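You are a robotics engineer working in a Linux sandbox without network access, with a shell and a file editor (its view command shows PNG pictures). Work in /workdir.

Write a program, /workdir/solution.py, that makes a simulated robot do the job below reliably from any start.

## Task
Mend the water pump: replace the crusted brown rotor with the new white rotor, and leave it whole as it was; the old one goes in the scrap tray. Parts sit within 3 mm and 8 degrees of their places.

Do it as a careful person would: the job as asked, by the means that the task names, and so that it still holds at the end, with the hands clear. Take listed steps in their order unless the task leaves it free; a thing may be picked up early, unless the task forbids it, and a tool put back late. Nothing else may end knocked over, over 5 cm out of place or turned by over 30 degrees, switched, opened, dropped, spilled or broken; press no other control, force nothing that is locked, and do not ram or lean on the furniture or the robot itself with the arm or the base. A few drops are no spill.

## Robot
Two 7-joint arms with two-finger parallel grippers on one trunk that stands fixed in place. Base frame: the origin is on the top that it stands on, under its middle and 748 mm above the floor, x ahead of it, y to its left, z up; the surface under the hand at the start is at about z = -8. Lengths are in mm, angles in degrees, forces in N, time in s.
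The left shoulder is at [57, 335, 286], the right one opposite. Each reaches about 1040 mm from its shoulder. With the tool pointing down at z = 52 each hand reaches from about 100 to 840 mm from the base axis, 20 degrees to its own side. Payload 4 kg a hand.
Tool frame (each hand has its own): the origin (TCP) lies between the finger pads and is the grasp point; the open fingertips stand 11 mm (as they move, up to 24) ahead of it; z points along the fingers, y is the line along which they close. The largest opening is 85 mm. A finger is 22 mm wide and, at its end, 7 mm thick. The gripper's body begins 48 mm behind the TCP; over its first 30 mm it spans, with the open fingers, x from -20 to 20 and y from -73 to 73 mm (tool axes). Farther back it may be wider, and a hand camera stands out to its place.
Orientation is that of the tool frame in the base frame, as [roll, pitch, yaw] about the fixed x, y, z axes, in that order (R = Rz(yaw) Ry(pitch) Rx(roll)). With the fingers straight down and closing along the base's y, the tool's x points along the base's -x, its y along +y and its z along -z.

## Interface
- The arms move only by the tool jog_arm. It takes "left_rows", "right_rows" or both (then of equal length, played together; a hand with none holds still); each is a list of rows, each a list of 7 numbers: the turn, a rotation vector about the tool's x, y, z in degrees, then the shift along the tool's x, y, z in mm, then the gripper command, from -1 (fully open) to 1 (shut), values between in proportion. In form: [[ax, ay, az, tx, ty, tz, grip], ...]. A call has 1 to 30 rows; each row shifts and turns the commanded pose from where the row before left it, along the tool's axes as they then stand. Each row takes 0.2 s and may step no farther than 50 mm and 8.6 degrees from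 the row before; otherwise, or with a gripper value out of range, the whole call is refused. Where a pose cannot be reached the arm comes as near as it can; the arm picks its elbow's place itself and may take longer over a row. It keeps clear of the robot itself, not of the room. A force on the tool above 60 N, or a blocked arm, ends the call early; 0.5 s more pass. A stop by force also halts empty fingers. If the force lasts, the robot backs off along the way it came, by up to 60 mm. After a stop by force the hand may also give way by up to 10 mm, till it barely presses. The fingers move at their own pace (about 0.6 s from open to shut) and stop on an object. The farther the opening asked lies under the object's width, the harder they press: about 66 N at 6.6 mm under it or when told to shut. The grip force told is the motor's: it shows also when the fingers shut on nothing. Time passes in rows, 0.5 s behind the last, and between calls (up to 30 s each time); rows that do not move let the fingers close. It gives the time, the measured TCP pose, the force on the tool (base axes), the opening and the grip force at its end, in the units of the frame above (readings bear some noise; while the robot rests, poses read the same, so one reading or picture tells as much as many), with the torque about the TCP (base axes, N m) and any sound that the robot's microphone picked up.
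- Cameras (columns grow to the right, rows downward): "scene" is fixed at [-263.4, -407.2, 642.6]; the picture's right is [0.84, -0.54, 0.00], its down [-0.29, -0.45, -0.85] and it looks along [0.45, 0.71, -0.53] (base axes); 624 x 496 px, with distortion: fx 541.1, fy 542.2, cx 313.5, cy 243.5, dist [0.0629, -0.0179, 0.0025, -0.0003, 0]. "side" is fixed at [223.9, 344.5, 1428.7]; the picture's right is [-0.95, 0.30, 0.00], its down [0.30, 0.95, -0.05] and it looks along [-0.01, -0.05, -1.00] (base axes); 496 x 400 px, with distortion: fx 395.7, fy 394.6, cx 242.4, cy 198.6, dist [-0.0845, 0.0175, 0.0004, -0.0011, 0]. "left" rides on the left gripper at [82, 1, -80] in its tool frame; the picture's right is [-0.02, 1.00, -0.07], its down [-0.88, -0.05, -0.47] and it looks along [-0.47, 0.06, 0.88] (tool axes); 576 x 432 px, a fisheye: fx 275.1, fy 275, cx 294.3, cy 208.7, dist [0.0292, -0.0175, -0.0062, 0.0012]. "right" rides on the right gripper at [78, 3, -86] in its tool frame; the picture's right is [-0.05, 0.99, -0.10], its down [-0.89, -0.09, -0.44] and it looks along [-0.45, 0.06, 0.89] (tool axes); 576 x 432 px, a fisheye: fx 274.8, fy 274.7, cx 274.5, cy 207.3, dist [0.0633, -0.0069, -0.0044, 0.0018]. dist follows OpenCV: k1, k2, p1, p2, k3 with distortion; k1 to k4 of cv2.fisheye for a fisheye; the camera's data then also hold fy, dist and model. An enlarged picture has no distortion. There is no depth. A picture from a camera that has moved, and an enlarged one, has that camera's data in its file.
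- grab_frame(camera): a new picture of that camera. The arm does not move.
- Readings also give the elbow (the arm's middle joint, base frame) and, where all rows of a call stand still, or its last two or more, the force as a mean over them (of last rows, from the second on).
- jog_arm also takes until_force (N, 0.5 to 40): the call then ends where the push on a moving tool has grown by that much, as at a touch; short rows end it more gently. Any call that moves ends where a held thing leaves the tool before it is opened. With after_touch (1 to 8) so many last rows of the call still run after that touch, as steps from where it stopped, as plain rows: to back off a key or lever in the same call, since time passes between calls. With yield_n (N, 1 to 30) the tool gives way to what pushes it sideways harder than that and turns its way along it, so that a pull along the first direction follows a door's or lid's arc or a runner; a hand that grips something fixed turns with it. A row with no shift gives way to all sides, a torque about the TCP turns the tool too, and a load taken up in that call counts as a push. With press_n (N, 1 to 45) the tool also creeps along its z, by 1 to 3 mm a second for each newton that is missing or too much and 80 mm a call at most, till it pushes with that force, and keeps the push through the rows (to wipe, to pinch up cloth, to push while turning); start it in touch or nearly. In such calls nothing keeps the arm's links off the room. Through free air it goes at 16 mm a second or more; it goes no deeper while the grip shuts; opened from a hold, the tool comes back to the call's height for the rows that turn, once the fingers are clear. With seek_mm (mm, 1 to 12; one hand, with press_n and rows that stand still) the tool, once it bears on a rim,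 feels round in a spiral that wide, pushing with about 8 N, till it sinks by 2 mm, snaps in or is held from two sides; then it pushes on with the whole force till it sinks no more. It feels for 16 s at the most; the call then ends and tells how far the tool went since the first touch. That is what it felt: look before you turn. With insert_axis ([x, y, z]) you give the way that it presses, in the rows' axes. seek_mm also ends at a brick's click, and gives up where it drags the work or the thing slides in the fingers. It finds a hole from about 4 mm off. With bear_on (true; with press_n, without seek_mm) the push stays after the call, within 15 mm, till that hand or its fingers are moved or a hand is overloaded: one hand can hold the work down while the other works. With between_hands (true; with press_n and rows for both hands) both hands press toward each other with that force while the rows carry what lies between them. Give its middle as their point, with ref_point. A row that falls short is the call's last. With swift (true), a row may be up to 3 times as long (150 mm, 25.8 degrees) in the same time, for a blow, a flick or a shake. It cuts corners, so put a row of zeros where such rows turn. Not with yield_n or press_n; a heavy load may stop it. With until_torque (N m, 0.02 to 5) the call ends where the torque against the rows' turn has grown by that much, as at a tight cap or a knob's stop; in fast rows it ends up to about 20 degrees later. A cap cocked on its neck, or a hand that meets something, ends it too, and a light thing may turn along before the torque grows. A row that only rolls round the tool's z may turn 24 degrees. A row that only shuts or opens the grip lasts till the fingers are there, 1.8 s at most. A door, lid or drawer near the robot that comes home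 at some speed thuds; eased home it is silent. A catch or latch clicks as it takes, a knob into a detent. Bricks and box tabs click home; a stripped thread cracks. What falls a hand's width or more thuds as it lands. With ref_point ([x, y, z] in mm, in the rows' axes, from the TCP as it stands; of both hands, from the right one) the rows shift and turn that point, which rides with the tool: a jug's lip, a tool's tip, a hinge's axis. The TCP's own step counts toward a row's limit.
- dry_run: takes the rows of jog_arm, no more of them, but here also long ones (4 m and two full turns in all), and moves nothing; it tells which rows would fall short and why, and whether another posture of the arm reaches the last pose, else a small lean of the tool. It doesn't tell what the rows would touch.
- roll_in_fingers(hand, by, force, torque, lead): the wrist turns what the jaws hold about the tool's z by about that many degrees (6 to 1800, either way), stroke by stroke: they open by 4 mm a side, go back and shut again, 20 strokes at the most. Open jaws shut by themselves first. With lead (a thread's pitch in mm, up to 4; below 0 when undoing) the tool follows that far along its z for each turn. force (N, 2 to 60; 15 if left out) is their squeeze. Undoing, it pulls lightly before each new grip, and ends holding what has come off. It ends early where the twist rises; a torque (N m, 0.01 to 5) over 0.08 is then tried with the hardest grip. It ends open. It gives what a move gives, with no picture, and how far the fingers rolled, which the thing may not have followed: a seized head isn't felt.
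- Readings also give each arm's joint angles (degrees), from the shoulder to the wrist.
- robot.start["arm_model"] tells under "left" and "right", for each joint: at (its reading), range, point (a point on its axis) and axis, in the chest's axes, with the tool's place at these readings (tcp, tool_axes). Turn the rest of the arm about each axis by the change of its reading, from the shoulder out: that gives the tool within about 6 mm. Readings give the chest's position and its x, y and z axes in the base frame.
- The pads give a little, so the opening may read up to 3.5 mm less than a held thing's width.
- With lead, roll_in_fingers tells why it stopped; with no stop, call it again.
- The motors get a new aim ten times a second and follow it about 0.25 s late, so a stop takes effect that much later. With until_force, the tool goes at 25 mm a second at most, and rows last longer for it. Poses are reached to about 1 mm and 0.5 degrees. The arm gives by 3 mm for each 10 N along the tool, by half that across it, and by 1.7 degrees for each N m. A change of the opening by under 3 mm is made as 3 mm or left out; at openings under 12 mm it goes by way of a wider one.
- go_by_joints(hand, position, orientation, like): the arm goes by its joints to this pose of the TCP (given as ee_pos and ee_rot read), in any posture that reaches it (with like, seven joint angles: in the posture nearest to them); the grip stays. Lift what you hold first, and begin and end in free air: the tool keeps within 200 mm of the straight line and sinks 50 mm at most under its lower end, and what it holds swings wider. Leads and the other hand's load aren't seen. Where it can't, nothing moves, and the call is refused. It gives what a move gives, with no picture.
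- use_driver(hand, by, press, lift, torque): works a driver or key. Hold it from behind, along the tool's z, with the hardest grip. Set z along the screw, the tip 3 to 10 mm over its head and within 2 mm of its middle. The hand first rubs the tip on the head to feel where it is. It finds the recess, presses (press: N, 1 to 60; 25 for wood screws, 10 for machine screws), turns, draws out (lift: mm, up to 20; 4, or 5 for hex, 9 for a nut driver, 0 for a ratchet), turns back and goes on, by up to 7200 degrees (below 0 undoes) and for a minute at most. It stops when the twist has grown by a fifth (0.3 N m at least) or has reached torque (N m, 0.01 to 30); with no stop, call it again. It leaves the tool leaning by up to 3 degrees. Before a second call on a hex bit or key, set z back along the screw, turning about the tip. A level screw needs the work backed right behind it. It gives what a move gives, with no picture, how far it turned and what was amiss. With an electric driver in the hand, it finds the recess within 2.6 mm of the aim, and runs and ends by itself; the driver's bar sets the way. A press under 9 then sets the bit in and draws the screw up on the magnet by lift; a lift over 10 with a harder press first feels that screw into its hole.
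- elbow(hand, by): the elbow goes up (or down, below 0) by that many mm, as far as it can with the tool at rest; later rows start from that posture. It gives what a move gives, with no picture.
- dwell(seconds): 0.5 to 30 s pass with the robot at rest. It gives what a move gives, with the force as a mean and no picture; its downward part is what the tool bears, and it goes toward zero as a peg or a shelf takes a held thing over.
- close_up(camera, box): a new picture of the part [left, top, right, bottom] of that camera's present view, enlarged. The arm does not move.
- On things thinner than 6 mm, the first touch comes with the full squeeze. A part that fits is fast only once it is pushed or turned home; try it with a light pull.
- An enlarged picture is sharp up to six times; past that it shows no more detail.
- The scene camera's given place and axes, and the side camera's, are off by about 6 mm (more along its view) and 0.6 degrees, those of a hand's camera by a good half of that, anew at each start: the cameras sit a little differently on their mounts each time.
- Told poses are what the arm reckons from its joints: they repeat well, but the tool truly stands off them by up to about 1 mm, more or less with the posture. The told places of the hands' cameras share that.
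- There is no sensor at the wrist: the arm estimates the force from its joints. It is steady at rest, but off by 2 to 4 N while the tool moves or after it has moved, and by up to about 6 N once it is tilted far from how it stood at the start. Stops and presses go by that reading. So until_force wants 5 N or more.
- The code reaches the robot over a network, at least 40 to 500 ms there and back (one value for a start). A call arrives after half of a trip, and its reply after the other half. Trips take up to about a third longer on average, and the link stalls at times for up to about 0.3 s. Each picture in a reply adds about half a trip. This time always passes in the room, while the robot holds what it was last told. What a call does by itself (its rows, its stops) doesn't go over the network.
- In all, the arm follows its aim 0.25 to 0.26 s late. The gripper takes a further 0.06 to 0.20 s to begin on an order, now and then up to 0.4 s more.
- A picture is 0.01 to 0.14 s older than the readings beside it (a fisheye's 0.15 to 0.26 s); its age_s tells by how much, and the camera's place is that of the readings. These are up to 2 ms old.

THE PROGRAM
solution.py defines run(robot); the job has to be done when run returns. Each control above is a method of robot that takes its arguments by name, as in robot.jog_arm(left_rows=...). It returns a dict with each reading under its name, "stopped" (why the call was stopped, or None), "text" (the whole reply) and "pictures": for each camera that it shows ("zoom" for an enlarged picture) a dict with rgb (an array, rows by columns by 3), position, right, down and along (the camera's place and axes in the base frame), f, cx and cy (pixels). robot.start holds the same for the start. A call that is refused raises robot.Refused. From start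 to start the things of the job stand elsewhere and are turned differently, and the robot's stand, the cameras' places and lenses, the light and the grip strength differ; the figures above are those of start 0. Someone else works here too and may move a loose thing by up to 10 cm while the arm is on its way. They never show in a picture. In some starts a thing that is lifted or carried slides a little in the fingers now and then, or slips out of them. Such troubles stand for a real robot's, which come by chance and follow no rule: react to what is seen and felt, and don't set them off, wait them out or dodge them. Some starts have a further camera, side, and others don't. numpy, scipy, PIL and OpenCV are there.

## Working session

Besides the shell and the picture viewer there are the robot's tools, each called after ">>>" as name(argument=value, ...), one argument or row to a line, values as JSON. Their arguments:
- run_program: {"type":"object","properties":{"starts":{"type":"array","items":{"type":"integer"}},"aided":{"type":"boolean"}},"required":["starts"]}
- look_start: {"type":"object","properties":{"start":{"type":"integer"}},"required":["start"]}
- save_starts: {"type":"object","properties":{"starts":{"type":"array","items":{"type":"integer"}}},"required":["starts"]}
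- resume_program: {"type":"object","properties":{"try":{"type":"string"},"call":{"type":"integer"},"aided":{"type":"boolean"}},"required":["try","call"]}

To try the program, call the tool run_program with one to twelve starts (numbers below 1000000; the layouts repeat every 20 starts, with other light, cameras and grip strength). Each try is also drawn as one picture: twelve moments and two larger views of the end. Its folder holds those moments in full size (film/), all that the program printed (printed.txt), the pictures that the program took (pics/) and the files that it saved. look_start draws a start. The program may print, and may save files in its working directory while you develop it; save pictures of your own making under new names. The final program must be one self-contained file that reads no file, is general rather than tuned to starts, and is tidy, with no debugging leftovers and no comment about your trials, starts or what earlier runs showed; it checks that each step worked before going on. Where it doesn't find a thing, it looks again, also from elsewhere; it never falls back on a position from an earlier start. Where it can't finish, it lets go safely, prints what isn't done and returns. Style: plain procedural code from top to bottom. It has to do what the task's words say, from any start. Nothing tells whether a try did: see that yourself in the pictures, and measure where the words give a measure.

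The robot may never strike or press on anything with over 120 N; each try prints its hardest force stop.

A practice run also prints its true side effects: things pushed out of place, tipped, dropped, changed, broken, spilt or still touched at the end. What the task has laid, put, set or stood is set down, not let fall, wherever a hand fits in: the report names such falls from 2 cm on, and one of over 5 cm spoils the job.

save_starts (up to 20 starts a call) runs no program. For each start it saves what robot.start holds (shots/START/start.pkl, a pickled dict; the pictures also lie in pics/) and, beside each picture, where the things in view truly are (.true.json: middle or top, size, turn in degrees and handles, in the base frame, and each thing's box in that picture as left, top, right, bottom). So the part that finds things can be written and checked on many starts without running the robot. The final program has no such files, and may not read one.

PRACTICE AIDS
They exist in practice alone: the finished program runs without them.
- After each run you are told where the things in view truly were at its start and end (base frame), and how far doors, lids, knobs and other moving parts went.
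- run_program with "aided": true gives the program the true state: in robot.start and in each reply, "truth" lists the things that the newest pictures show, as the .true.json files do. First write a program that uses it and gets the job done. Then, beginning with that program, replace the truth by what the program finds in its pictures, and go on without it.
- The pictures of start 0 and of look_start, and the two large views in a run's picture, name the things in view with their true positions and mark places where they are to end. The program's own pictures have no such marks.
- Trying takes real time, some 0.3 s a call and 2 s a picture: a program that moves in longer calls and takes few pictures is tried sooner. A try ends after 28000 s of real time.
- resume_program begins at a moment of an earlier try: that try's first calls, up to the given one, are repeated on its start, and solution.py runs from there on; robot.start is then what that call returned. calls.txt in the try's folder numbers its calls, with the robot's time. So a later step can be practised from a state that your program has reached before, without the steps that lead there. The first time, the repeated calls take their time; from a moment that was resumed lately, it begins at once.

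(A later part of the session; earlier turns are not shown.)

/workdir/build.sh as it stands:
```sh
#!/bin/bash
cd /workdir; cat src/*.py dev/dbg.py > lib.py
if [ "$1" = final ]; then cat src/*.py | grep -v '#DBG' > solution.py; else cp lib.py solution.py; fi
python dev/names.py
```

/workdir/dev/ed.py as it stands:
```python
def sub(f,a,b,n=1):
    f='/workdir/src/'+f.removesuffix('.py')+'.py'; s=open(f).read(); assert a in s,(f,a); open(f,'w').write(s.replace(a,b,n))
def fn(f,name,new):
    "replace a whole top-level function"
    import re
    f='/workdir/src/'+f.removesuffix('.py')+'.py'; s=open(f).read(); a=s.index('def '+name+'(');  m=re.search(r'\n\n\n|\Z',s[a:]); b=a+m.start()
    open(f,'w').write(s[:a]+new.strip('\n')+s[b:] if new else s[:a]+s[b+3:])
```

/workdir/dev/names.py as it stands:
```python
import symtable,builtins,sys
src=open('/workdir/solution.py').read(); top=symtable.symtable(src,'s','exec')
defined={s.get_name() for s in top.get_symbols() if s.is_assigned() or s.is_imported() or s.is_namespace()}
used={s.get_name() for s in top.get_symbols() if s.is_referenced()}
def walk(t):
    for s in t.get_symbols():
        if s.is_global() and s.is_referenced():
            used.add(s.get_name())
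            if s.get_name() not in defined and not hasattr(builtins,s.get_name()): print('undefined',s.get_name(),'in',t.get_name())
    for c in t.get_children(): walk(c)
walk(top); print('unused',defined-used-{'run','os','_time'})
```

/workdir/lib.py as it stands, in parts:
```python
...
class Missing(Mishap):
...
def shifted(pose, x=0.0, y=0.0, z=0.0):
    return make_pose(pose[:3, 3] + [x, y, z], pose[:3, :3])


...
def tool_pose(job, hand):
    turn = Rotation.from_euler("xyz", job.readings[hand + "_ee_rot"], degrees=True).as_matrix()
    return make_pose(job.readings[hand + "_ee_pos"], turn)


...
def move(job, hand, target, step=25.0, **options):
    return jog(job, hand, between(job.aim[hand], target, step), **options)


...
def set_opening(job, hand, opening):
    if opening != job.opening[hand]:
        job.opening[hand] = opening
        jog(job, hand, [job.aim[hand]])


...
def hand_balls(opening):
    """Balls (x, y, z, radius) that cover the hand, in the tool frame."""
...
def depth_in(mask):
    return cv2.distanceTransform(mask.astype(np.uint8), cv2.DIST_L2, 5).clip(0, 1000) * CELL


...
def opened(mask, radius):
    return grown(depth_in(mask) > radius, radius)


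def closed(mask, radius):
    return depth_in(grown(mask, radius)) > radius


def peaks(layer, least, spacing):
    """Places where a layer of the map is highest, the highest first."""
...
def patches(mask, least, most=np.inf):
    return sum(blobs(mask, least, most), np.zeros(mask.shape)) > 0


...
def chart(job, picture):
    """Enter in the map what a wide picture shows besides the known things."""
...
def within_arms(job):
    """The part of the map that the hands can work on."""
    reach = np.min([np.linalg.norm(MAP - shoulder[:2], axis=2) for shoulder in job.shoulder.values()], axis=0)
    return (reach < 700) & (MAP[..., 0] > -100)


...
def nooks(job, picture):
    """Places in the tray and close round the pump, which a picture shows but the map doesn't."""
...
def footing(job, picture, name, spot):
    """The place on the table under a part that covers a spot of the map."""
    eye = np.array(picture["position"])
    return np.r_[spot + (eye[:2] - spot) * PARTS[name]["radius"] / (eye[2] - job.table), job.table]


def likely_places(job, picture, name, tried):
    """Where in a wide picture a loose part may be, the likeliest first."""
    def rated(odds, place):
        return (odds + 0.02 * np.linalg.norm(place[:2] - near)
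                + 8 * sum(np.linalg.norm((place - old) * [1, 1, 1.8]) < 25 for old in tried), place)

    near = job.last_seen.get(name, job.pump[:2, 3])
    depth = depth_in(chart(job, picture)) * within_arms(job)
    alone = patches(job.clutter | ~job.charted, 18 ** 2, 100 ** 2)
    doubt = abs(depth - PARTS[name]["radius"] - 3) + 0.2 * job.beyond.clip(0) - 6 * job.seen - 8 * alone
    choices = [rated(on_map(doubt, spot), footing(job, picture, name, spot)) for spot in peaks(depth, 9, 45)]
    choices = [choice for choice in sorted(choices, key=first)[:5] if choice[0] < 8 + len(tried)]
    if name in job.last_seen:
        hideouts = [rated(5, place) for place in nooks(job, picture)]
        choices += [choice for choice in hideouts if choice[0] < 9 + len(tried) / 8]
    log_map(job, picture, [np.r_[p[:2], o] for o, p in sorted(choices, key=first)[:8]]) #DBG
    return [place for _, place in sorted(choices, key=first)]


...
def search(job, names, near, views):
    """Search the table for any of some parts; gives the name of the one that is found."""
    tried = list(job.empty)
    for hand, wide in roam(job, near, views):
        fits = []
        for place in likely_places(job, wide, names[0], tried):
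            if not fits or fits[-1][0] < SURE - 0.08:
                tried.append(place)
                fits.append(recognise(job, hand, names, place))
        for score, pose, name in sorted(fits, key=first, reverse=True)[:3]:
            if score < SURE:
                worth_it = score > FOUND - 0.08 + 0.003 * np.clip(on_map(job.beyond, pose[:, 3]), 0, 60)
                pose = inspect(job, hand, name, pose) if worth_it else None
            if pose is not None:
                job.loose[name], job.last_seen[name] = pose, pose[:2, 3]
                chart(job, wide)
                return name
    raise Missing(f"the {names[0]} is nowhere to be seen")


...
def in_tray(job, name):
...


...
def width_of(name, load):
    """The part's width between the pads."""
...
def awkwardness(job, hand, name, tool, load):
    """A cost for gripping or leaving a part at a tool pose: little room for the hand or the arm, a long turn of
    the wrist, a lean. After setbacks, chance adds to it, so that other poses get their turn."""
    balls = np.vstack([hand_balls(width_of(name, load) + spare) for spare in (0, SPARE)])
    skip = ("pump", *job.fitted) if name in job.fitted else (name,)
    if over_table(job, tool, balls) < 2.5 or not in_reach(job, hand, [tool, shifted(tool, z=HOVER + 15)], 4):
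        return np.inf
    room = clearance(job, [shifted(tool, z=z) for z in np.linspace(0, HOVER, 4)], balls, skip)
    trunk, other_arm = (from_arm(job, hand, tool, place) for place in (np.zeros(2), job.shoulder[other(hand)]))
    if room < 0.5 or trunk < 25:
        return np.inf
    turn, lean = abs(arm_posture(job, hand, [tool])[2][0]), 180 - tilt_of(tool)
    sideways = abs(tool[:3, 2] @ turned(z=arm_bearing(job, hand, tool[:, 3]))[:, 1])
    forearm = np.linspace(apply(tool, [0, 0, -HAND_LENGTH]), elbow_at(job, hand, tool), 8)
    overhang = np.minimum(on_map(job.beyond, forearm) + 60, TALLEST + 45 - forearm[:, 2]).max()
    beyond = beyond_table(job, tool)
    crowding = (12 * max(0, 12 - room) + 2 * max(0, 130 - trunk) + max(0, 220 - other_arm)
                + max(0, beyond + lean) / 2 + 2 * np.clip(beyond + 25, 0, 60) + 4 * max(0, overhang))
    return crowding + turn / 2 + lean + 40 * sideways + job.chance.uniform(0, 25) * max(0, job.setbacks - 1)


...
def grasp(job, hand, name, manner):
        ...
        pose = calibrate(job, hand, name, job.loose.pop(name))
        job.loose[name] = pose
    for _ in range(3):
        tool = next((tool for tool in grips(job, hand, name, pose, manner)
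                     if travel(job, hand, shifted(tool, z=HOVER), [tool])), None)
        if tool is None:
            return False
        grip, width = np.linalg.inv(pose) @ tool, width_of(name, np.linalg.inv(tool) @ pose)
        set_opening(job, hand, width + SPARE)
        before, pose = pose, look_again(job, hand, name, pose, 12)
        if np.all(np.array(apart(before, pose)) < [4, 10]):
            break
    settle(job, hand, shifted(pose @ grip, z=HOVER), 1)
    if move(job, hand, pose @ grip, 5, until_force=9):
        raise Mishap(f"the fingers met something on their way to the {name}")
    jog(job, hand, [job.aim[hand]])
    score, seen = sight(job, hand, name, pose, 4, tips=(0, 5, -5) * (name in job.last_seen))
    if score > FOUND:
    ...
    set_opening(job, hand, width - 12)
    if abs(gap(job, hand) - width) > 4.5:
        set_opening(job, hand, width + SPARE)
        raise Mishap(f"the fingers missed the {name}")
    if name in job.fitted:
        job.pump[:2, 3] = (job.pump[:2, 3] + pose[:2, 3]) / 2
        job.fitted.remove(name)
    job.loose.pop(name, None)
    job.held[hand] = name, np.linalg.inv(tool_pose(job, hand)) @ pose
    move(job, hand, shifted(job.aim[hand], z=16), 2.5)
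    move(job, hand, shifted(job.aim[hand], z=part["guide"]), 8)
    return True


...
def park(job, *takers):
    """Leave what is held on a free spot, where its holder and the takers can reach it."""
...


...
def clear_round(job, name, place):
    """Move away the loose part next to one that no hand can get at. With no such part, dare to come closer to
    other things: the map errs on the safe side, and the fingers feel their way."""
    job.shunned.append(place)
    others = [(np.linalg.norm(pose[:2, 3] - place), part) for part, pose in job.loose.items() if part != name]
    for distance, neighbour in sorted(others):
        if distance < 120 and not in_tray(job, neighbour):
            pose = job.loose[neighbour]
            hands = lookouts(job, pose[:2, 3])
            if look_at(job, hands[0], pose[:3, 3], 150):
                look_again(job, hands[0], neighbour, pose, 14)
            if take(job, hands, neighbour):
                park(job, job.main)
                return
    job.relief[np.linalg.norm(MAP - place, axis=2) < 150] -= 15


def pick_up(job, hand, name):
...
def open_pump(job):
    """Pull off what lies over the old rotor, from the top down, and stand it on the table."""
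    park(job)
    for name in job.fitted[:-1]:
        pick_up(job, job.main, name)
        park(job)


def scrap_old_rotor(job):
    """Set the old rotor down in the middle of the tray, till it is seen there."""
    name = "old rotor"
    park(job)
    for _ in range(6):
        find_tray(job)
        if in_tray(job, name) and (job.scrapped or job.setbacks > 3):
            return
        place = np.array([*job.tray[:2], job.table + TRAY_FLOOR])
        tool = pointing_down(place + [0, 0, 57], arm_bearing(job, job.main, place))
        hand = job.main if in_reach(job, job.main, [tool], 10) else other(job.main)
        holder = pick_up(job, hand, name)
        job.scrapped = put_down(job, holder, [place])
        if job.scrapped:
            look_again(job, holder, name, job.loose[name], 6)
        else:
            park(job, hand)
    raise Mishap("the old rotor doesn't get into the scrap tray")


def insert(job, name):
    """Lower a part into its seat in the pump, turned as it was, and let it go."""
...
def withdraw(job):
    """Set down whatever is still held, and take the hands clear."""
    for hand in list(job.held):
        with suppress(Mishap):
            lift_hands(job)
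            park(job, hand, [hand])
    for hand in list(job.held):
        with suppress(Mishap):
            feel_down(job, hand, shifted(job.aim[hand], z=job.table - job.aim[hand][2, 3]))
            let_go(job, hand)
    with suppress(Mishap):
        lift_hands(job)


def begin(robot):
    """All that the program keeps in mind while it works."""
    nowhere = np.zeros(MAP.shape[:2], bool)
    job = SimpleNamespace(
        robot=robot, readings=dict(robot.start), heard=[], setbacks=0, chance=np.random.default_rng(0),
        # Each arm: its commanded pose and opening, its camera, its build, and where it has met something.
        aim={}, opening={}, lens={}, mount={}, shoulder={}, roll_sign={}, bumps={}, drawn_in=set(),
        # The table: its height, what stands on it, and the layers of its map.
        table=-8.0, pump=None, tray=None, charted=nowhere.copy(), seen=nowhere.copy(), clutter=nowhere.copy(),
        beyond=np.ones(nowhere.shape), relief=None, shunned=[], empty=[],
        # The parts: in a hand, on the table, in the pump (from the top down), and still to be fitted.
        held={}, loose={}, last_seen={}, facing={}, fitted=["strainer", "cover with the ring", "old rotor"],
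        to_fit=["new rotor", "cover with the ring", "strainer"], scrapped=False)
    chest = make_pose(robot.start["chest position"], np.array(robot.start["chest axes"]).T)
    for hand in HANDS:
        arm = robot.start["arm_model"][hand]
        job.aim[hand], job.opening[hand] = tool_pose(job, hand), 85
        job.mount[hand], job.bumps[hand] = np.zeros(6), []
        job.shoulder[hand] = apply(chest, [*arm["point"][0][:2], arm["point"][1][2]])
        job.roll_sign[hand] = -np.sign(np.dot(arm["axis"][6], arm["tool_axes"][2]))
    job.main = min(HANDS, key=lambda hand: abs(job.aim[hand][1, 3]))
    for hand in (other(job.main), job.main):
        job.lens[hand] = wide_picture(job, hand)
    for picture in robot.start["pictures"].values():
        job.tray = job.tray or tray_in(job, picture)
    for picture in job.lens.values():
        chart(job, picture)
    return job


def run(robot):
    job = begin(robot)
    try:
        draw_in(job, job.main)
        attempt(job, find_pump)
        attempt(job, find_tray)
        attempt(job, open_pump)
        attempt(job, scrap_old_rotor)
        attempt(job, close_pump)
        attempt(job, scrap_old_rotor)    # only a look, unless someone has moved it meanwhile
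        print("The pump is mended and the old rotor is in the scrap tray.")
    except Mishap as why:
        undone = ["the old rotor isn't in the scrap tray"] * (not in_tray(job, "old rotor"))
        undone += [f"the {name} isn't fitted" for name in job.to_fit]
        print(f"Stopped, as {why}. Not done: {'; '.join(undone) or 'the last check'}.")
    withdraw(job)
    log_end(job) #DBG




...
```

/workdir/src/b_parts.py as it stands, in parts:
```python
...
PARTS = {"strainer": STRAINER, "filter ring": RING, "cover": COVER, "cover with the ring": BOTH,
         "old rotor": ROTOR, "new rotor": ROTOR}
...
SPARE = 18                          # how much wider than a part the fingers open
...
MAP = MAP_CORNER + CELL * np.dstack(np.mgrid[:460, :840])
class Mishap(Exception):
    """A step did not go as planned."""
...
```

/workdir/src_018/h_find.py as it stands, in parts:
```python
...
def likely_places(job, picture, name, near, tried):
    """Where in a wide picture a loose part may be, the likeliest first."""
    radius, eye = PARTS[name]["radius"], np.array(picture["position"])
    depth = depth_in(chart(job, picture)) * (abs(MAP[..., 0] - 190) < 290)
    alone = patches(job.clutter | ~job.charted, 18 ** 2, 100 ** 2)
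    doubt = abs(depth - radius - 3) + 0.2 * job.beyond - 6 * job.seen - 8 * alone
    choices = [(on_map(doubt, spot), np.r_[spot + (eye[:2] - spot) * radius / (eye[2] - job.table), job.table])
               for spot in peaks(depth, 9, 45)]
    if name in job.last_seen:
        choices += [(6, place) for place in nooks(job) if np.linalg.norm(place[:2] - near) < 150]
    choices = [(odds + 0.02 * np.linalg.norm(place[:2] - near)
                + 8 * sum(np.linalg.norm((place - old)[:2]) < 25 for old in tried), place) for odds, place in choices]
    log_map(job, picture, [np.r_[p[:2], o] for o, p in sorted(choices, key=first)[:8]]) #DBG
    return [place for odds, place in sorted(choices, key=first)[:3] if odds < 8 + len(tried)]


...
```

View /workdir/pics/m.png

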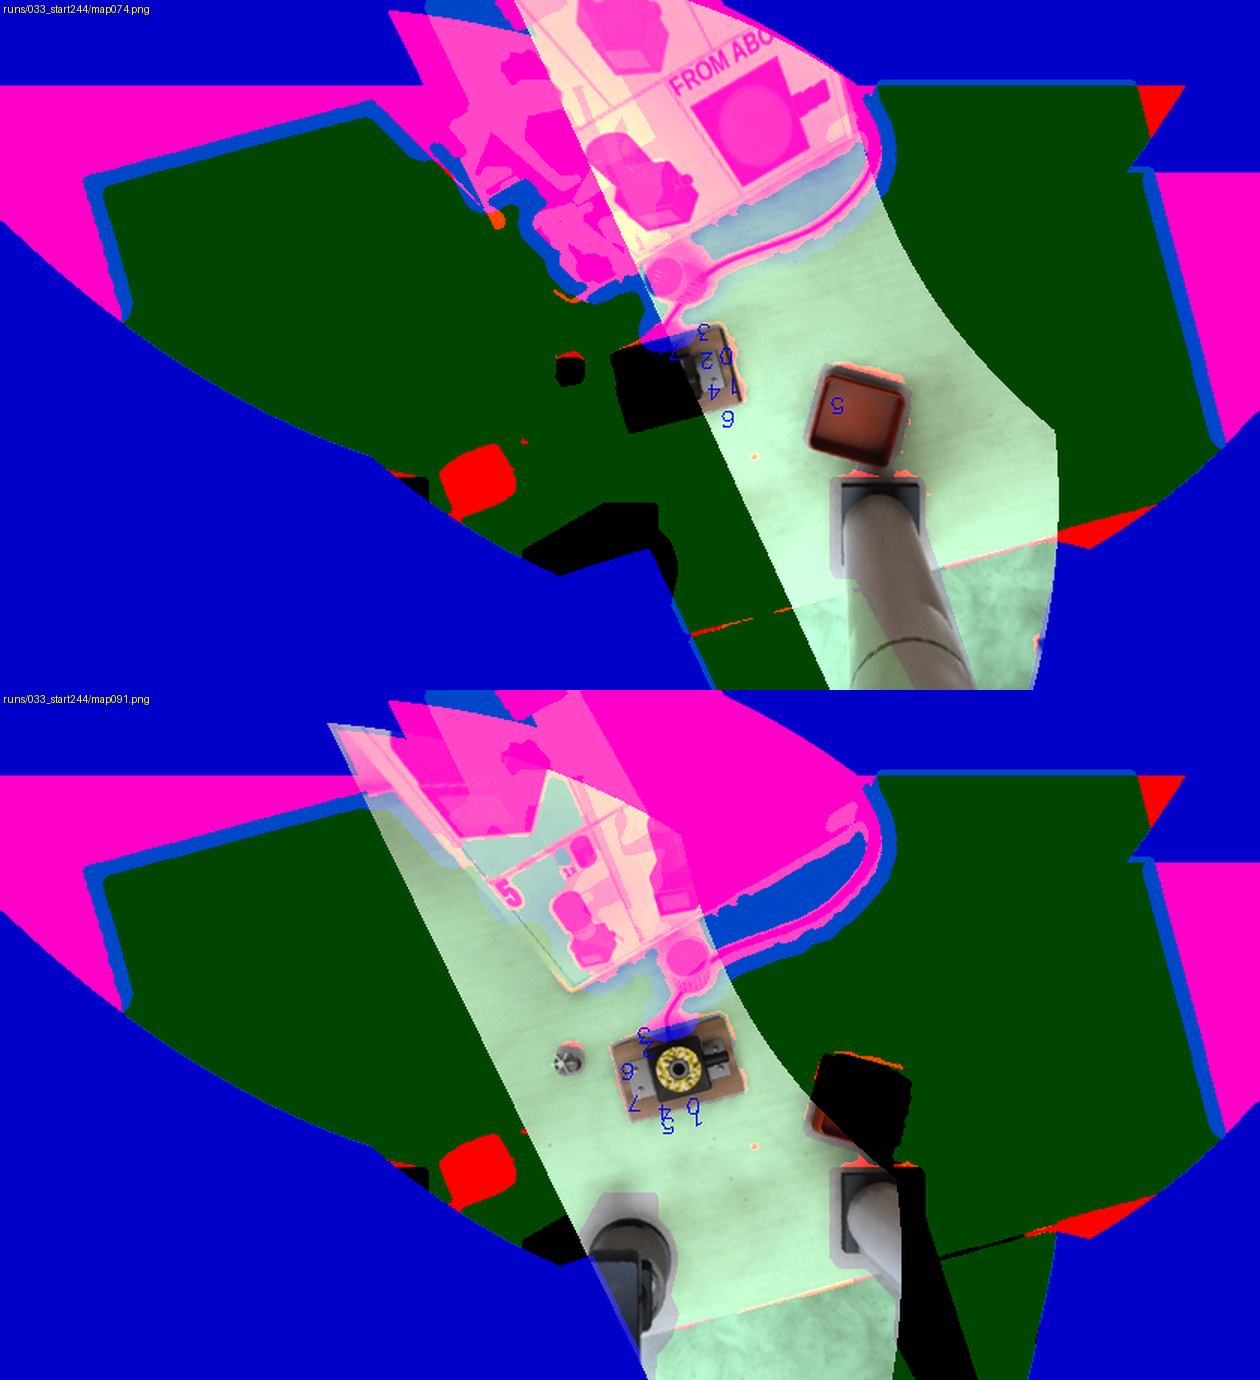

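```bash
cd /workdir && cp -r src src_033 && cat > /tmp/e.py <<'EOF'
import sys; sys.path.insert(0,'/workdir/dev')
from ed import *
sub('h_find','''        for score, pose, name in sorted(fits, key=first, reverse=True)[:3]:
''','''        for score, pose, name in sorted(filter(first, fits), key=first, reverse=True)[:3]:
''')
sub('h_find','''    near = job.last_seen.get(name, job.pump[:2, 3])
    depth = depth_in(chart(job, picture)) * within_arms(job)
''','''    near, radius = job.last_seen.get(name, job.pump[:2, 3]), PARTS[name]["radius"]
    depth = depth_in(chart(job, picture)) * within_arms(job)
''')
sub('h_find','abs(depth - PARTS[name]["radius"] - 3)','abs(depth - radius - 3)')
sub('h_find','''        hideouts = [rated(5, place) for place in nooks(job, picture)]
''','''        newly_covered = patches(opened((depth > 0) & closed(job.seen, 14), 0.6 * radius), 0, 90 ** 2) & ~alone
        hideouts = [rated(5, place) for place in nooks(job, picture)]
        hideouts += [rated(4, footing(job, picture, name, spot)) for spot in peaks(depth_in(newly_covered), 8, 60)]
''')
sub('i_task','park(job, hand, [hand])','park(job)')
sub('i_task','''    balls = np.vstack([hand_balls(width_of(name, load) + spare) for spare in (0, SPARE)])''',
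'''    balls = np.vstack([hand_balls(width_of(name, load) + spare) for spare in (0, SPARE - job.daring)])''')
sub('i_task','if room < 0.5 or trunk < 25:','if room < 0.5 - job.daring or trunk < 25:')
sub('i_task','''        set_opening(job, hand, width + SPARE)
        before, pose''','''        set_opening(job, hand, width + SPARE - job.daring)
        before, pose''')
sub('i_task','''        set_opening(job, hand, width + SPARE)
        raise Mishap(f"the fingers missed''','''        set_opening(job, hand, width + SPARE - job.daring)
        raise Mishap(f"the fingers missed''')
sub('i_task','''    job.held[hand] = name, np.linalg.inv(tool_pose(job, hand)) @ pose
    move(job, hand, shifted(job.aim[hand], z=16), 2.5)''','''    job.held[hand] = name, np.linalg.inv(tool_pose(job, hand)) @ pose
    job.daring = 0
    move(job, hand, shifted(job.aim[hand], z=16), 2.5)''')
sub('i_task','''    job.relief[np.linalg.norm(MAP - place, axis=2) < 150] -= 15
''','''    job.relief[np.linalg.norm(MAP - place, axis=2) < 150] -= 15
    job.daring = min(job.daring + 1.5, SPARE / 2)
''')
sub('i_task','''        if in_tray(job, name) and (job.scrapped or job.setbacks > 3):
            return
''','''        job.scrapped = in_tray(job, name) and (job.scrapped or job.setbacks > 3)
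        if job.scrapped:
            return
''')
sub('y_begin','setbacks=0, chance=','setbacks=0, daring=0, chance=')
sub('y_begin','except Mishap as why:','except Exception as why:')
sub('y_begin','''        undone = ["the old''','''        import traceback; isinstance(why, Mishap) or print(traceback.format_exc()) #DBG
        undone = ["the old''')
EOF
python /tmp/e.py && ./build.sh && awk 'length>120' src/*.py | grep -v DBG
```

```text
unused set()
```

>>> run_program(
  starts=[244,247,249,254,255,260,261,262,263,265,268,270],
)

```text
start 244: the program ran to its end; ended at 761 s after 456 calls; force stops 0; side effects: none; picture: runs/034_start244/film.png
truly, at the start (base frame, mm): new white rotor middle [260.0, 73.0, 15.0], turned -145.0 degrees; filter ring middle [254.0, -65.0, 99.0], turned -75.0 degrees; chamber cover middle [254.0, -65.0, 87.0], turned -75.0 degrees; strainer middle [254.0, -65.0, 89.0], turned -75.0 degrees; pump scrap top [204.0, -301.0, -6.0], turned -105.0 degrees; pump leaflet middle [550.0, -61.0, 128.0], turned -60.0 degrees; scrap tray middle [204.0, -301.0, 4.0], turned -105.0 degrees
truly, at the end (base frame, mm): new white rotor middle [253.0, -65.0, 65.0], turned -135.0 degrees; filter ring middle [254.0, -65.0, 99.0], turned -77.0 degrees; chamber cover middle [254.0, -65.0, 87.0], turned -77.0 degrees; strainer middle [254.0, -65.0, 89.0], turned 36.0 degrees; crusted brown rotor middle [208.0, -303.0, 7.0], turned 176.0 degrees; pump scrap top [206.0, -301.0, -6.0], turned -105.0 degrees; scrap tray middle [206.0, -301.0, 4.0], turned -105.0 degrees; pump leaflet middle [550.0, -61.0, 128.0], turned -60.0 degrees
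The pump is mended and the old rotor is in the scrap tray.
calls 453 t 760.4 | mishaps 70:strainer L 115:old rotor L 143:fingers met something on their way to old  152:fingers met something on their way to old  308:strainer isn't where it was 413:strainer has slid in fingers

start 247: the program ran to its end; ended at 525 s after 294 calls; force stops 0; side effects: none; picture: runs/034_start247/film.png
truly, at the start (base frame, mm): new white rotor middle [190.0, 245.0, 19.0], turned -93.0 degrees; filter ring middle [199.0, 104.0, 103.0], turned -90.0 degrees; chamber cover middle [199.0, 104.0, 91.0], turned -90.0 degrees; strainer middle [199.0, 104.0, 93.0], turned -90.0 degrees; pump scrap top [231.0, -178.0, -1.0], turned -73.0 degrees; pump leaflet middle [514.0, 63.0, 125.0], turned -80.0 degrees; scrap tray middle [231.0, -178.0, 10.0], turned -73.0 degrees; rotor rest middle [180.0, 352.0, 3.0], turned -105.0 degrees
truly, at the end (base frame, mm): new white rotor middle [199.0, 105.0, 69.0], turned -90.0 degrees; filter ring middle [199.0, 104.0, 103.0], turned -91.0 degrees; chamber cover middle [199.0, 104.0, 91.0], turned -90.0 degrees; strainer middle [199.0, 104.0, 93.0], turned -90.0 degrees; crusted brown rotor middle [232.0, -174.0, 12.0], turned -47.0 degrees; pump scrap top [230.0, -179.0, -1.0], turned -73.0 degrees; scrap tray middle [230.0, -179.0, 10.0], turned -73.0 degrees
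The pump is mended and the old rotor is in the scrap tray.
calls 294 t 524.6 | mishaps 112:old rotor L

start 249: the program ran to its end; ended at 480 s after 293 calls; force stops 0; side effects: none; picture: runs/034_start249/film.png
truly, at the start (base frame, mm): new white rotor middle [261.0, 63.0, 16.0], turned 61.0 degrees; filter ring middle [167.0, -94.0, 101.0], turned -77.0 degrees; chamber cover middle [167.0, -94.0, 89.0], turned -77.0 degrees; strainer middle [167.0, -94.0, 91.0], turned -77.0 degrees; pump scrap top [243.0, -393.0, -4.0], turned -135.0 degrees; pump leaflet middle [482.0, -113.0, 133.0], turned -70.0 degrees; scrap tray middle [243.0, -393.0, 6.0], turned -135.0 degrees
truly, at the end (base frame, mm): 
The pump is mended and the old rotor is in the scrap tray.
calls 293 t 479.8 | mishaps 252:strainer L

start 254: the program ran to its end; ended at 252 s after 119 calls; force stops 0; side effects: none; picture: runs/034_start254/film.png
truly, at the start (base frame, mm): new white rotor middle [16.0, 144.0, 18.0], turned 104.0 degrees; filter ring middle [241.0, -169.0, 102.0], turned -54.0 degrees; chamber cover middle [241.0, -169.0, 90.0], turned -54.0 degrees; strainer middle [241.0, -169.0, 92.0], turned -54.0 degrees; pump scrap top [353.0, -383.0, -2.0], turned -77.0 degrees; pump leaflet middle [531.0, -63.0, 127.0], turned -46.0 degrees; scrap tray middle [353.0, -383.0, 8.0], turned -77.0 degrees
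truly, at the end (base frame, mm): 
Stopped, as there is no room for the cover with the ring. Not done: the old rotor isn't in the scrap tray; the new rotor isn't fitted; the cover with the ring isn't fitted; the strainer isn't fitted.
calls 119 t 252.0 | mishaps 108:cover with ring found no footing 109:there is no room for cover with ring 110:there is no room for cover with ring 111:there is no room for cover with ring 112:there is no room for cover with ring 112:there is no room for cover with ring 112:there is no room for cover with ring 112:there is no room for cover with ring 112:there is no room for cover with ring

start 255: the program ran to its end; ended at 2117 s after 1020 calls; force stops 0; side effects: none; picture: runs/034_start255/film.png
truly, at the start (base frame, mm): new white rotor middle [140.0, 222.0, 19.0], turned 31.0 degrees; chamber cover middle [239.0, 26.0, 91.0], turned -76.0 degrees; strainer middle [239.0, 26.0, 93.0], turned -76.0 degrees; pump scrap top [255.0, -273.0, -2.0], turned -67.0 degrees; pump leaflet middle [528.0, 37.0, 133.0], turned -66.0 degrees; scrap tray middle [255.0, -273.0, 8.0], turned -67.0 degrees
truly, at the end (base frame, mm): new white rotor middle [238.0, 26.0, 69.0], turned 165.0 degrees; filter ring middle [239.0, 26.0, 103.0], turned -75.0 degrees; chamber cover middle [239.0, 26.0, 91.0], turned -75.0 degrees; strainer middle [239.0, 26.0, 93.0], turned -75.0 degrees; crusted brown rotor middle [261.0, -277.0, 11.0], turned -53.0 degrees; pump scrap top [255.0, -273.0, -2.0], turned -67.0 degrees; scrap tray middle [255.0, -273.0, 8.0], turned -67.0 degrees; rotor rest middle [168.0, 338.0, 3.0], turned -91.0 degrees; pump leaflet middle [528.0, 37.0, 133.0], turned -66.0 degrees
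The pump is mended and the old rotor is in the scrap tray.
calls 1019 t 2116.5 | mishaps 128:old rotor L 216:new rotor L 247:strainer isn't where it was 256:new rotor isn't where it was 270:new rotor isn't where it was 356:new rotor isn't where it was 457:new rotor isn't where it was 647:stopped in row 2 (left hand): arm was blocked  800:stopped in row 2 (left hand): arm was blocked

start 260: the program ran to its end; ended at 649 s after 367 calls; force stops 0; side effects: none; picture: runs/034_start260/film.png
truly, at the start (base frame, mm): new white rotor middle [86.0, 566.0, 16.0], turned 37.0 degrees; filter ring middle [244.0, 227.0, 100.0], turned -83.0 degrees; chamber cover middle [244.0, 227.0, 88.0], turned -83.0 degrees; strainer middle [244.0, 227.0, 90.0], turned -83.0 degrees; pump scrap top [319.0, -64.0, -4.0], turned -98.0 degrees; pump leaflet middle [556.0, 346.0, 130.0], turned -78.0 degrees; rotor rest middle [243.0, 513.0, 0.0], turned -77.0 degrees; scrap tray middle [319.0, -64.0, 5.0], turned -98.0 degrees
truly, at the end (base frame, mm): new white rotor middle [244.0, 228.0, 66.0], turned 160.0 degrees; filter ring middle [244.0, 227.0, 100.0], turned -81.0 degrees; chamber cover middle [244.0, 227.0, 88.0], turned -81.0 degrees; strainer middle [244.0, 227.0, 90.0], turned -82.0 degrees; crusted brown rotor middle [321.0, -64.0, 20.0], turned -140.0 degrees; pump scrap top [319.0, -64.0, -4.0], turned -98.0 degrees; rotor rest middle [243.0, 513.0, 0.0], turned -77.0 degrees; scrap tray middle [319.0, -64.0, 5.0], turned -98.0 degrees; pump leaflet middle [556.0, 346.0, 130.0], turned -78.0 degrees
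The pump is mended and the old rotor is in the scrap tray.
calls 367 t 648.5 | mishaps 187:new rotor L 241:new rotor L

start 261: the program ran to its end; ended at 951 s after 483 calls; force stops 0; side effects: none; picture: runs/034_start261/film.png
truly, at the start (base frame, mm): new white rotor middle [165.0, 297.0, 21.0], turned -136.0 degrees; filter ring middle [274.0, 106.0, 105.0], turned -101.0 degrees; chamber cover middle [274.0, 106.0, 93.0], turned -101.0 degrees; strainer middle [274.0, 106.0, 95.0], turned -101.0 degrees; pump scrap top [122.0, -123.0, 1.0], turned -71.0 degrees; pump leaflet middle [545.0, 52.0, 126.0], turned -99.0 degrees; rotor rest middle [347.0, 389.0, 5.0], turned -103.0 degrees; scrap tray middle [122.0, -123.0, 11.0], turned -71.0 degrees
truly, at the end (base frame, mm): new white rotor middle [274.0, 105.0, 71.0], turned -159.0 degrees; filter ring middle [274.0, 106.0, 105.0], turned -101.0 degrees; chamber cover middle [274.0, 106.0, 93.0], turned -101.0 degrees; strainer middle [274.0, 106.0, 95.0], turned -101.0 degrees; crusted brown rotor middle [127.0, -118.0, 14.0], turned 34.0 degrees; pump scrap top [122.0, -123.0, 1.0], turned -71.0 degrees; scrap tray middle [122.0, -123.0, 11.0], turned -71.0 degrees
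The pump is mended and the old rotor is in the scrap tray.
calls 483 t 950.3 | mishaps 105:old rotor L 244:new rotor L

start 262: the program ran to its end; ended at 308 s after 216 calls; force stops 0; side effects: none; picture: runs/034_start262/film.png
truly, at the start (base frame, mm): new white rotor middle [188.0, 296.0, 22.0], turned 156.0 degrees; filter ring middle [209.0, 118.0, 106.0], turned -89.0 degrees; chamber cover middle [209.0, 118.0, 94.0], turned -89.0 degrees; strainer middle [209.0, 118.0, 96.0], turned -89.0 degrees; pump scrap top [206.0, -155.0, 2.0], turned -78.0 degrees; pump leaflet middle [496.0, 53.0, 131.0], turned -82.0 degrees; rotor rest middle [224.0, 459.0, 6.0], turned -89.0 degrees; scrap tray middle [206.0, -155.0, 13.0], turned -78.0 degrees
truly, at the end (base frame, mm): new white rotor middle [209.0, 118.0, 72.0], turned -147.0 degrees; filter ring middle [209.0, 118.0, 106.0], turned -90.0 degrees; chamber cover middle [209.0, 118.0, 94.0], turned -90.0 degrees; strainer middle [209.0, 118.0, 96.0], turned -103.0 degrees; crusted brown rotor middle [204.0, -158.0, 26.0], turned -120.0 degrees; pump scrap top [206.0, -155.0, 2.0], turned -78.0 degrees; rotor rest middle [224.0, 459.0, 6.0], turned -89.0 degrees; scrap tray middle [206.0, -155.0, 13.0], turned -78.0 degrees; pump leaflet middle [496.0, 53.0, 131.0], turned -82.0 degrees
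The pump is mended and the old rotor is in the scrap tray.
calls 216 t 307.5 | mishaps 67:strainer L

start 263: the program ran to its end; ended at 489 s after 299 calls; force stops 0; side effects: none; picture: runs/034_start263/film.png
truly, at the start (base frame, mm): new white rotor middle [247.0, 204.0, 17.0], turned 140.0 degrees; strainer middle [211.0, 98.0, 91.0], turned -97.0 degrees; pump scrap top [220.0, -134.0, -3.0], turned -78.0 degrees; pump leaflet middle [494.0, 125.0, 137.0], turned -90.0 degrees; rotor rest middle [197.0, 427.0, 1.0], turned -126.0 degrees; scrap tray middle [220.0, -134.0, 6.0], turned -78.0 degrees
truly, at the end (base frame, mm): new white rotor middle [211.0, 98.0, 67.0], turned -156.0 degrees; filter ring middle [211.0, 96.0, 101.0], turned -94.0 degrees; chamber cover middle [211.0, 98.0, 89.0], turned -94.0 degrees; strainer middle [211.0, 98.0, 91.0], turned -96.0 degrees; crusted brown rotor middle [223.0, -134.0, 21.0], turned 180.0 degrees; pump scrap top [221.0, -134.0, -3.0], turned -78.0 degrees; rotor rest middle [197.0, 427.0, 1.0], turned -126.0 degrees; scrap tray middle [221.0, -134.0, 6.0], turned -78.0 degrees; pump leaflet middle [494.0, 125.0, 137.0], turned -90.0 degrees
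The pump is mended and the old rotor is in the scrap tray.
calls 299 t 488.6 | mishaps 94:cover with ring L 141:new rotor L

start 265: the program ran to its end; ended at 413 s after 246 calls; force stops 0; side effects: none; picture: runs/034_start265/film.png
truly, at the start (base frame, mm): new white rotor middle [153.0, 148.0, 21.0], turned -27.0 degrees; filter ring middle [220.0, 191.0, 105.0], turned -79.0 degrees; chamber cover middle [220.0, 191.0, 93.0], turned -79.0 degrees; strainer middle [220.0, 191.0, 95.0], turned -79.0 degrees; pump scrap top [173.0, -35.0, 1.0], turned -48.0 degrees; pump leaflet middle [476.0, 222.0, 139.0], turned -69.0 degrees; scrap tray middle [173.0, -35.0, 11.0], turned -48.0 degrees; rotor rest middle [102.0, 484.0, 5.0], turned -132.0 degrees
truly, at the end (base frame, mm): new white rotor middle [220.0, 192.0, 71.0], turned -139.0 degrees; filter ring middle [220.0, 191.0, 105.0], turned -78.0 degrees; chamber cover middle [220.0, 191.0, 93.0], turned -78.0 degrees; strainer middle [220.0, 191.0, 95.0], turned -78.0 degrees; crusted brown rotor middle [173.0, -33.0, 25.0], turned -120.0 degrees; pump scrap top [173.0, -35.0, 1.0], turned -48.0 degrees; scrap tray middle [173.0, -35.0, 11.0], turned -48.0 degrees; rotor rest middle [102.0, 484.0, 5.0], turned -132.0 degrees; pump leaflet middle [476.0, 222.0, 139.0], turned -69.0 degrees
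The pump is mended and the old rotor is in the scrap tray.
calls 246 t 412.3 | mishaps 128:new rotor L

start 268: the program ran to its end; ended at 1056 s after 451 calls; force stops 0; side effects: none; picture: runs/034_start268/film.png
truly, at the start (base frame, mm): new white rotor middle [148.0, 251.0, 22.0], turned 31.0 degrees; filter ring middle [212.0, 263.0, 106.0], turned -82.0 degrees; chamber cover middle [212.0, 263.0, 94.0], turned -82.0 degrees; strainer middle [212.0, 263.0, 96.0], turned -82.0 degrees; pump scrap top [136.0, -65.0, 1.0], turned -122.0 degrees; pump leaflet middle [448.0, 355.0, 140.0], turned -74.0 degrees; scrap tray middle [136.0, -65.0, 11.0], turned -122.0 degrees
truly, at the end (base frame, mm): new white rotor middle [150.0, 60.0, 21.0], turned -79.0 degrees; filter ring middle [292.0, 23.0, 28.0], turned -157.0 degrees; chamber cover middle [292.0, 23.0, 16.0], turned -157.0 degrees; strainer middle [230.0, 108.0, 22.0], turned -157.0 degrees; crusted brown rotor middle [130.0, -67.0, 15.0], turned 47.0 degrees; pump scrap top [130.0, -66.0, 1.0], turned -122.0 degrees; rotor rest middle [112.0, 583.0, 6.0], turned -42.0 degrees
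Stopped, as the new rotor is nowhere to be seen. Not done: the new rotor isn't fitted; the cover with the ring isn't fitted; the strainer isn't fitted.
calls 451 t 1025.3 | mishaps 104:old rotor L 148:new rotor isn't where it was 170:new rotor L 451:new rotor is nowhere to be seen

start 270: the program ran to its end; ended at 955 s after 393 calls; force stops 0; side effects: none; picture: runs/034_start270/film.png
truly, at the start (base frame, mm): new white rotor middle [150.0, 269.0, 20.0], turned 102.0 degrees; filter ring middle [201.0, 130.0, 105.0], turned -78.0 degrees; chamber cover middle [201.0, 130.0, 93.0], turned -78.0 degrees; strainer middle [201.0, 130.0, 95.0], turned -78.0 degrees; pump scrap top [193.0, -214.0, 1.0], turned -50.0 degrees; pump leaflet middle [475.0, 229.0, 138.0], turned -80.0 degrees; scrap tray middle [193.0, -214.0, 11.0], turned -50.0 degrees
truly, at the end (base frame, mm): new white rotor middle [150.0, 269.0, 20.0], turned 102.0 degrees; filter ring middle [315.0, -96.0, 26.0], turned -110.0 degrees; chamber cover middle [315.0, -96.0, 14.0], turned -110.0 degrees; strainer middle [237.0, -23.0, 20.0], turned -91.0 degrees; crusted brown rotor middle [173.0, -233.0, 25.0], turned -139.0 degrees; pump scrap top [190.0, -217.0, 1.0], turned -51.0 degrees; pump leaflet middle [475.0, 229.0, 138.0], turned -80.0 degrees; rotor rest middle [164.0, 473.0, 4.0], turned -98.0 degrees
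Stopped, as the old rotor is nowhere to be seen. Not done: the old rotor isn't in the scrap tray; the new rotor isn't fitted; the cover with the ring isn't fitted; the strainer isn't fitted.
calls 393 t 902.5 | mishaps 114:old rotor L 393:old rotor is nowhere to be seen
```

```bash
cd /workdir && ./L 034_start254 50 120 230
```

```text
50   . jog l t94 12 <158.6 57.8 219.8 y-69 t179.7> g84.7 q3=-5 q7=-2 e8 
52   . jog r t98 10 <350.4 -380.2 303.6 y-10 t179.8> g85.1 q3=-12 q7=1 e4 
53 tray [352.6 -381.4 13.2 42.3 59.1]
53 STEP open_pump
55   . jog r t102 10 <320.2 -547.8 219.4 y-39 t179.8> g85.1 q3=4 q7=2 e2 
57   . jog l t106 12 <240.8 -169.7 302.8 y-70 t179.8> g84.7 q3=-2 q7=-1 e11 
59 fit8 identify new rotor 0.52 <269.9 -241.7 3.4 y-158 t83.3> d [-7.6 0.5 9.6]
66 fit14 identify new rotor 0.50 <75.1 70.0 2.9 y99 t80.8> d [-24.2 -13.8 9.2]
67 fit15 identify new rotor 0.89 <36.4 148.0 -6.1 y-16 t0.0> d [4.2 -0.9 0.1]
69   . jog l t135 11 <128.0 56.1 303.0 y-127 t179.8> g84.7 q3=-15 q7=52 e0 
71 fit16 identify new rotor 0.83 <15.4 143.3 -5.3 y-16 t0.0> d [1.1 -3.0 0.9]
73   . jog l t142 15 <240.9 -169.8 159.8 y-70 t179.9> g84.7 q3=-2 q7=-1 e11 
74   . jog l t143 1 <240.9 -169.7 160.0 y-70 t179.9> g69.9 q3=-2 q7=-1 e11 
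75 fit17 sight strainer 0.90 <240.7 -169.2 67.8 y-51 t0.0> d [0.1 0.1 0.0]
76   . jog l t147 12 <241.0 -169.7 104.8 y-70 t179.9> g69.9 q3=-2 q7=-2 e12 
77   . jog l t148 1 <241.0 -169.7 104.8 y-70 t179.9> g69.9 q3=-2 q7=-2 e12 
78 fit18 sight strainer 0.74 <240.6 -168.9 67.8 y-51 t0.0> d [-0.1 0.3 0.0]
79   . jog l t151 2 <240.7 -169.0 104.9 y-70 t179.9> g69.9 q3=-2 q7=-1 e12 
80   . jog l t152 1 <240.8 -168.9 105.1 y-70 t179.9> g51.1 q3=-2 q7=-1 e12 
81   . jog l t155 7 <240.7 -168.7 120.3 y-70 t179.9> g51.1 q3=-2 q7=-1 e13  heard: pop
82   . jog l t158 6 <240.6 -168.3 165.4 y-70 t179.9> g51.1 q3=-3 q7=-1 e13 
84   . jog l t163 10 <178.5 -21.2 65.0 y-80 t179.8> g51.1 q3=-4 q7=5 e18 
85 fit19 sight strainer 0.72 <177.9 -21.0 27.7 y-61 t0.2> d [-0.3 0.4 0.0]
85 fit20 tipped strainer 0.79 <178.2 -22.3 28.2 y-61 t1.1> d [-0.1 -1.0 0.5]
86   . jog l t165 1 <178.8 -21.7 60.0 y-80 t179.3> g51.1 q3=-4 q7=5 e18 
87   . jog l t167 5 <179.0 -21.5 36.8 y-80 t179.3> g51.1 q3=-4 q7=4 e18 
88   . jog l t169 9 <178.1 -21.8 31.4 y-80 t179.3> g51.1 q3=-4 q7=4 e18 UF
89   . jog l t171 1 <178.2 -21.9 31.3 y-80 t179.3> g70.9 q3=-4 q7=4 e18 
90   . jog l t172 4 <179.2 -21.5 86.1 y-80 t179.4> g70.9 q3=-5 q7=5 e19 
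91   . go_ l t174 0 <178.4 -22.2 86.4 y-80 t179.3> g70.9 q3=-1 q7=8 e10 
93   . jog l t177 9 <240.3 -168.3 153.1 y-70 t179.8> g70.9 q3=2 q7=1 e1 
94   . jog l t178 1 <240.2 -168.2 153.2 y-70 t179.9> g61.6 q3=2 q7=1 e1 
95 fit21 sight cover with the ring 0.86 <240.5 -169.6 71.8 y-51 t0.0> d [-0.1 -0.4 0.0]
96   . jog l t181 2 <241.1 -170.1 152.2 y-70 t179.9> g61.6 q3=2 q7=1 e1 
97   . jog l t184 12 <240.4 -170.2 96.6 y-70 t179.8> g61.6 q3=3 q7=2 e2 
98   . jog l t185 1 <240.4 -170.3 97.0 y-70 t179.9> g61.6 q3=3 q7=2 e2 
99 fit22 sight cover with the ring 0.88 <240.6 -169.3 71.8 y-51 t0.0> d [0.1 0.2 0.0]
100   . jog l t187 2 <240.6 -169.1 98.2 y-70 t179.6> g61.6 q3=2 q7=2 e1 
101   . jog l t189 1 <241.0 -169.1 98.4 y-70 t179.7> g43.1 q3=2 q7=2 e1 
102   . jog l t191 7 <240.5 -169.1 113.9 y-70 t179.6> g43.1 q3=2 q7=2 e1  heard: pop
103   . jog l t192 3 <240.8 -168.8 135.1 y-70 t179.6> g43.1 q3=2 q7=2 e1 
105   . jog l t198 13 <219.1 76.5 54.3 y-60 t179.4> g42.8 q3=3 q7=9 e2 
106 fit23 sight cover with the ring 0.29 <212.7 85.9 27.7 y-41 t0.4> d [-5.9 9.9 0.0]
106 fit24 tipped cover with the ring 0.87 <218.8 75.7 40.5 y-41 t0.8> d [0.1 -0.3 12.8]
107   . jog l t200 1 <219.2 76.3 36.4 y-60 t179.9> g42.8 q3=3 q7=8 e2 
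108   . jog l t203 5 <218.5 77.6 16.1 y-60 t179.9> g42.8 q3=2 q7=9 e0 UF
108 MISHAP the cover with the ring found no footing
108 STEP open_pump
109   . jog l t205 7 <219.2 75.6 71.3 y-60 t179.8> g42.8 q3=4 q7=7 e4 
109 MISHAP there is no room for the cover with the ring
109 STEP open_pump
110   . jog l t208 7 <219.3 76.8 126.6 y-60 t179.8> g42.8 q3=5 q7=5 e2 
110 MISHAP there is no room for the cover with the ring
110 STEP open_pump
111   . jog l t211 7 <219.1 76.6 182.3 y-60 t179.8> g42.8 q3=5 q7=4 e1 
111 MISHAP there is no room for the cover with the ring
111 STEP open_pump
112   . jog l t214 5 <219.2 76.1 219.6 y-60 t179.8> g42.8 q3=4 q7=3 e3 
112 MISHAP there is no room for the cover with the ring
112 STEP open_pump
112 MISHAP there is no room for the cover with the ring
112 STEP open_pump
112 MISHAP there is no room for the cover with the ring
112 STEP open_pump
112 MISHAP there is no room for the cover with the ring
112 STEP open_pump
112 MISHAP there is no room for the cover with the ring
112 STEP open_pump
112 MISHAP there is no room for the cover with the ring
112 STEP open_pump
112 MISHAP there is no room for the cover with the ring
112 STEP open_pump
112 MISHAP there is no room for the cover with the ring
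112 STEP open_pump
112 MISHAP there is no room for the cover with the ring
112 STEP open_pump
112 MISHAP there is no room for the cover with the ring
113   . jog l t229 30 <219.0 76.2 159.2 y-60 t179.8> g42.8 q3=4 q7=4 e1 
114   . jog l t236 30 <219.0 76.2 99.2 y-60 t179.9> g42.8 q3=5 q7=6 e4 
115   . jog l t243 30 <218.8 75.8 39.0 y-60 t179.8> g42.8 q3=3 q7=8 e1 
116   . jog l t247 23 <219.0 76.4 16.2 y-60 t179.9> g42.8 q3=2 q7=8 e1 UF
117   . jog l t248 1 <219.1 76.3 16.2 y-60 t179.9> g61.6 q3=2 q7=8 e1 
118   . jog l t250 4 <219.1 76.2 71.3 y-60 t179.8> g61.6 q3=4 q7=7 e3 
119   . jog l t252 7 <218.7 76.7 126.4 y-60 t179.9> g61.6 q3=4 q7=5 e1 
```

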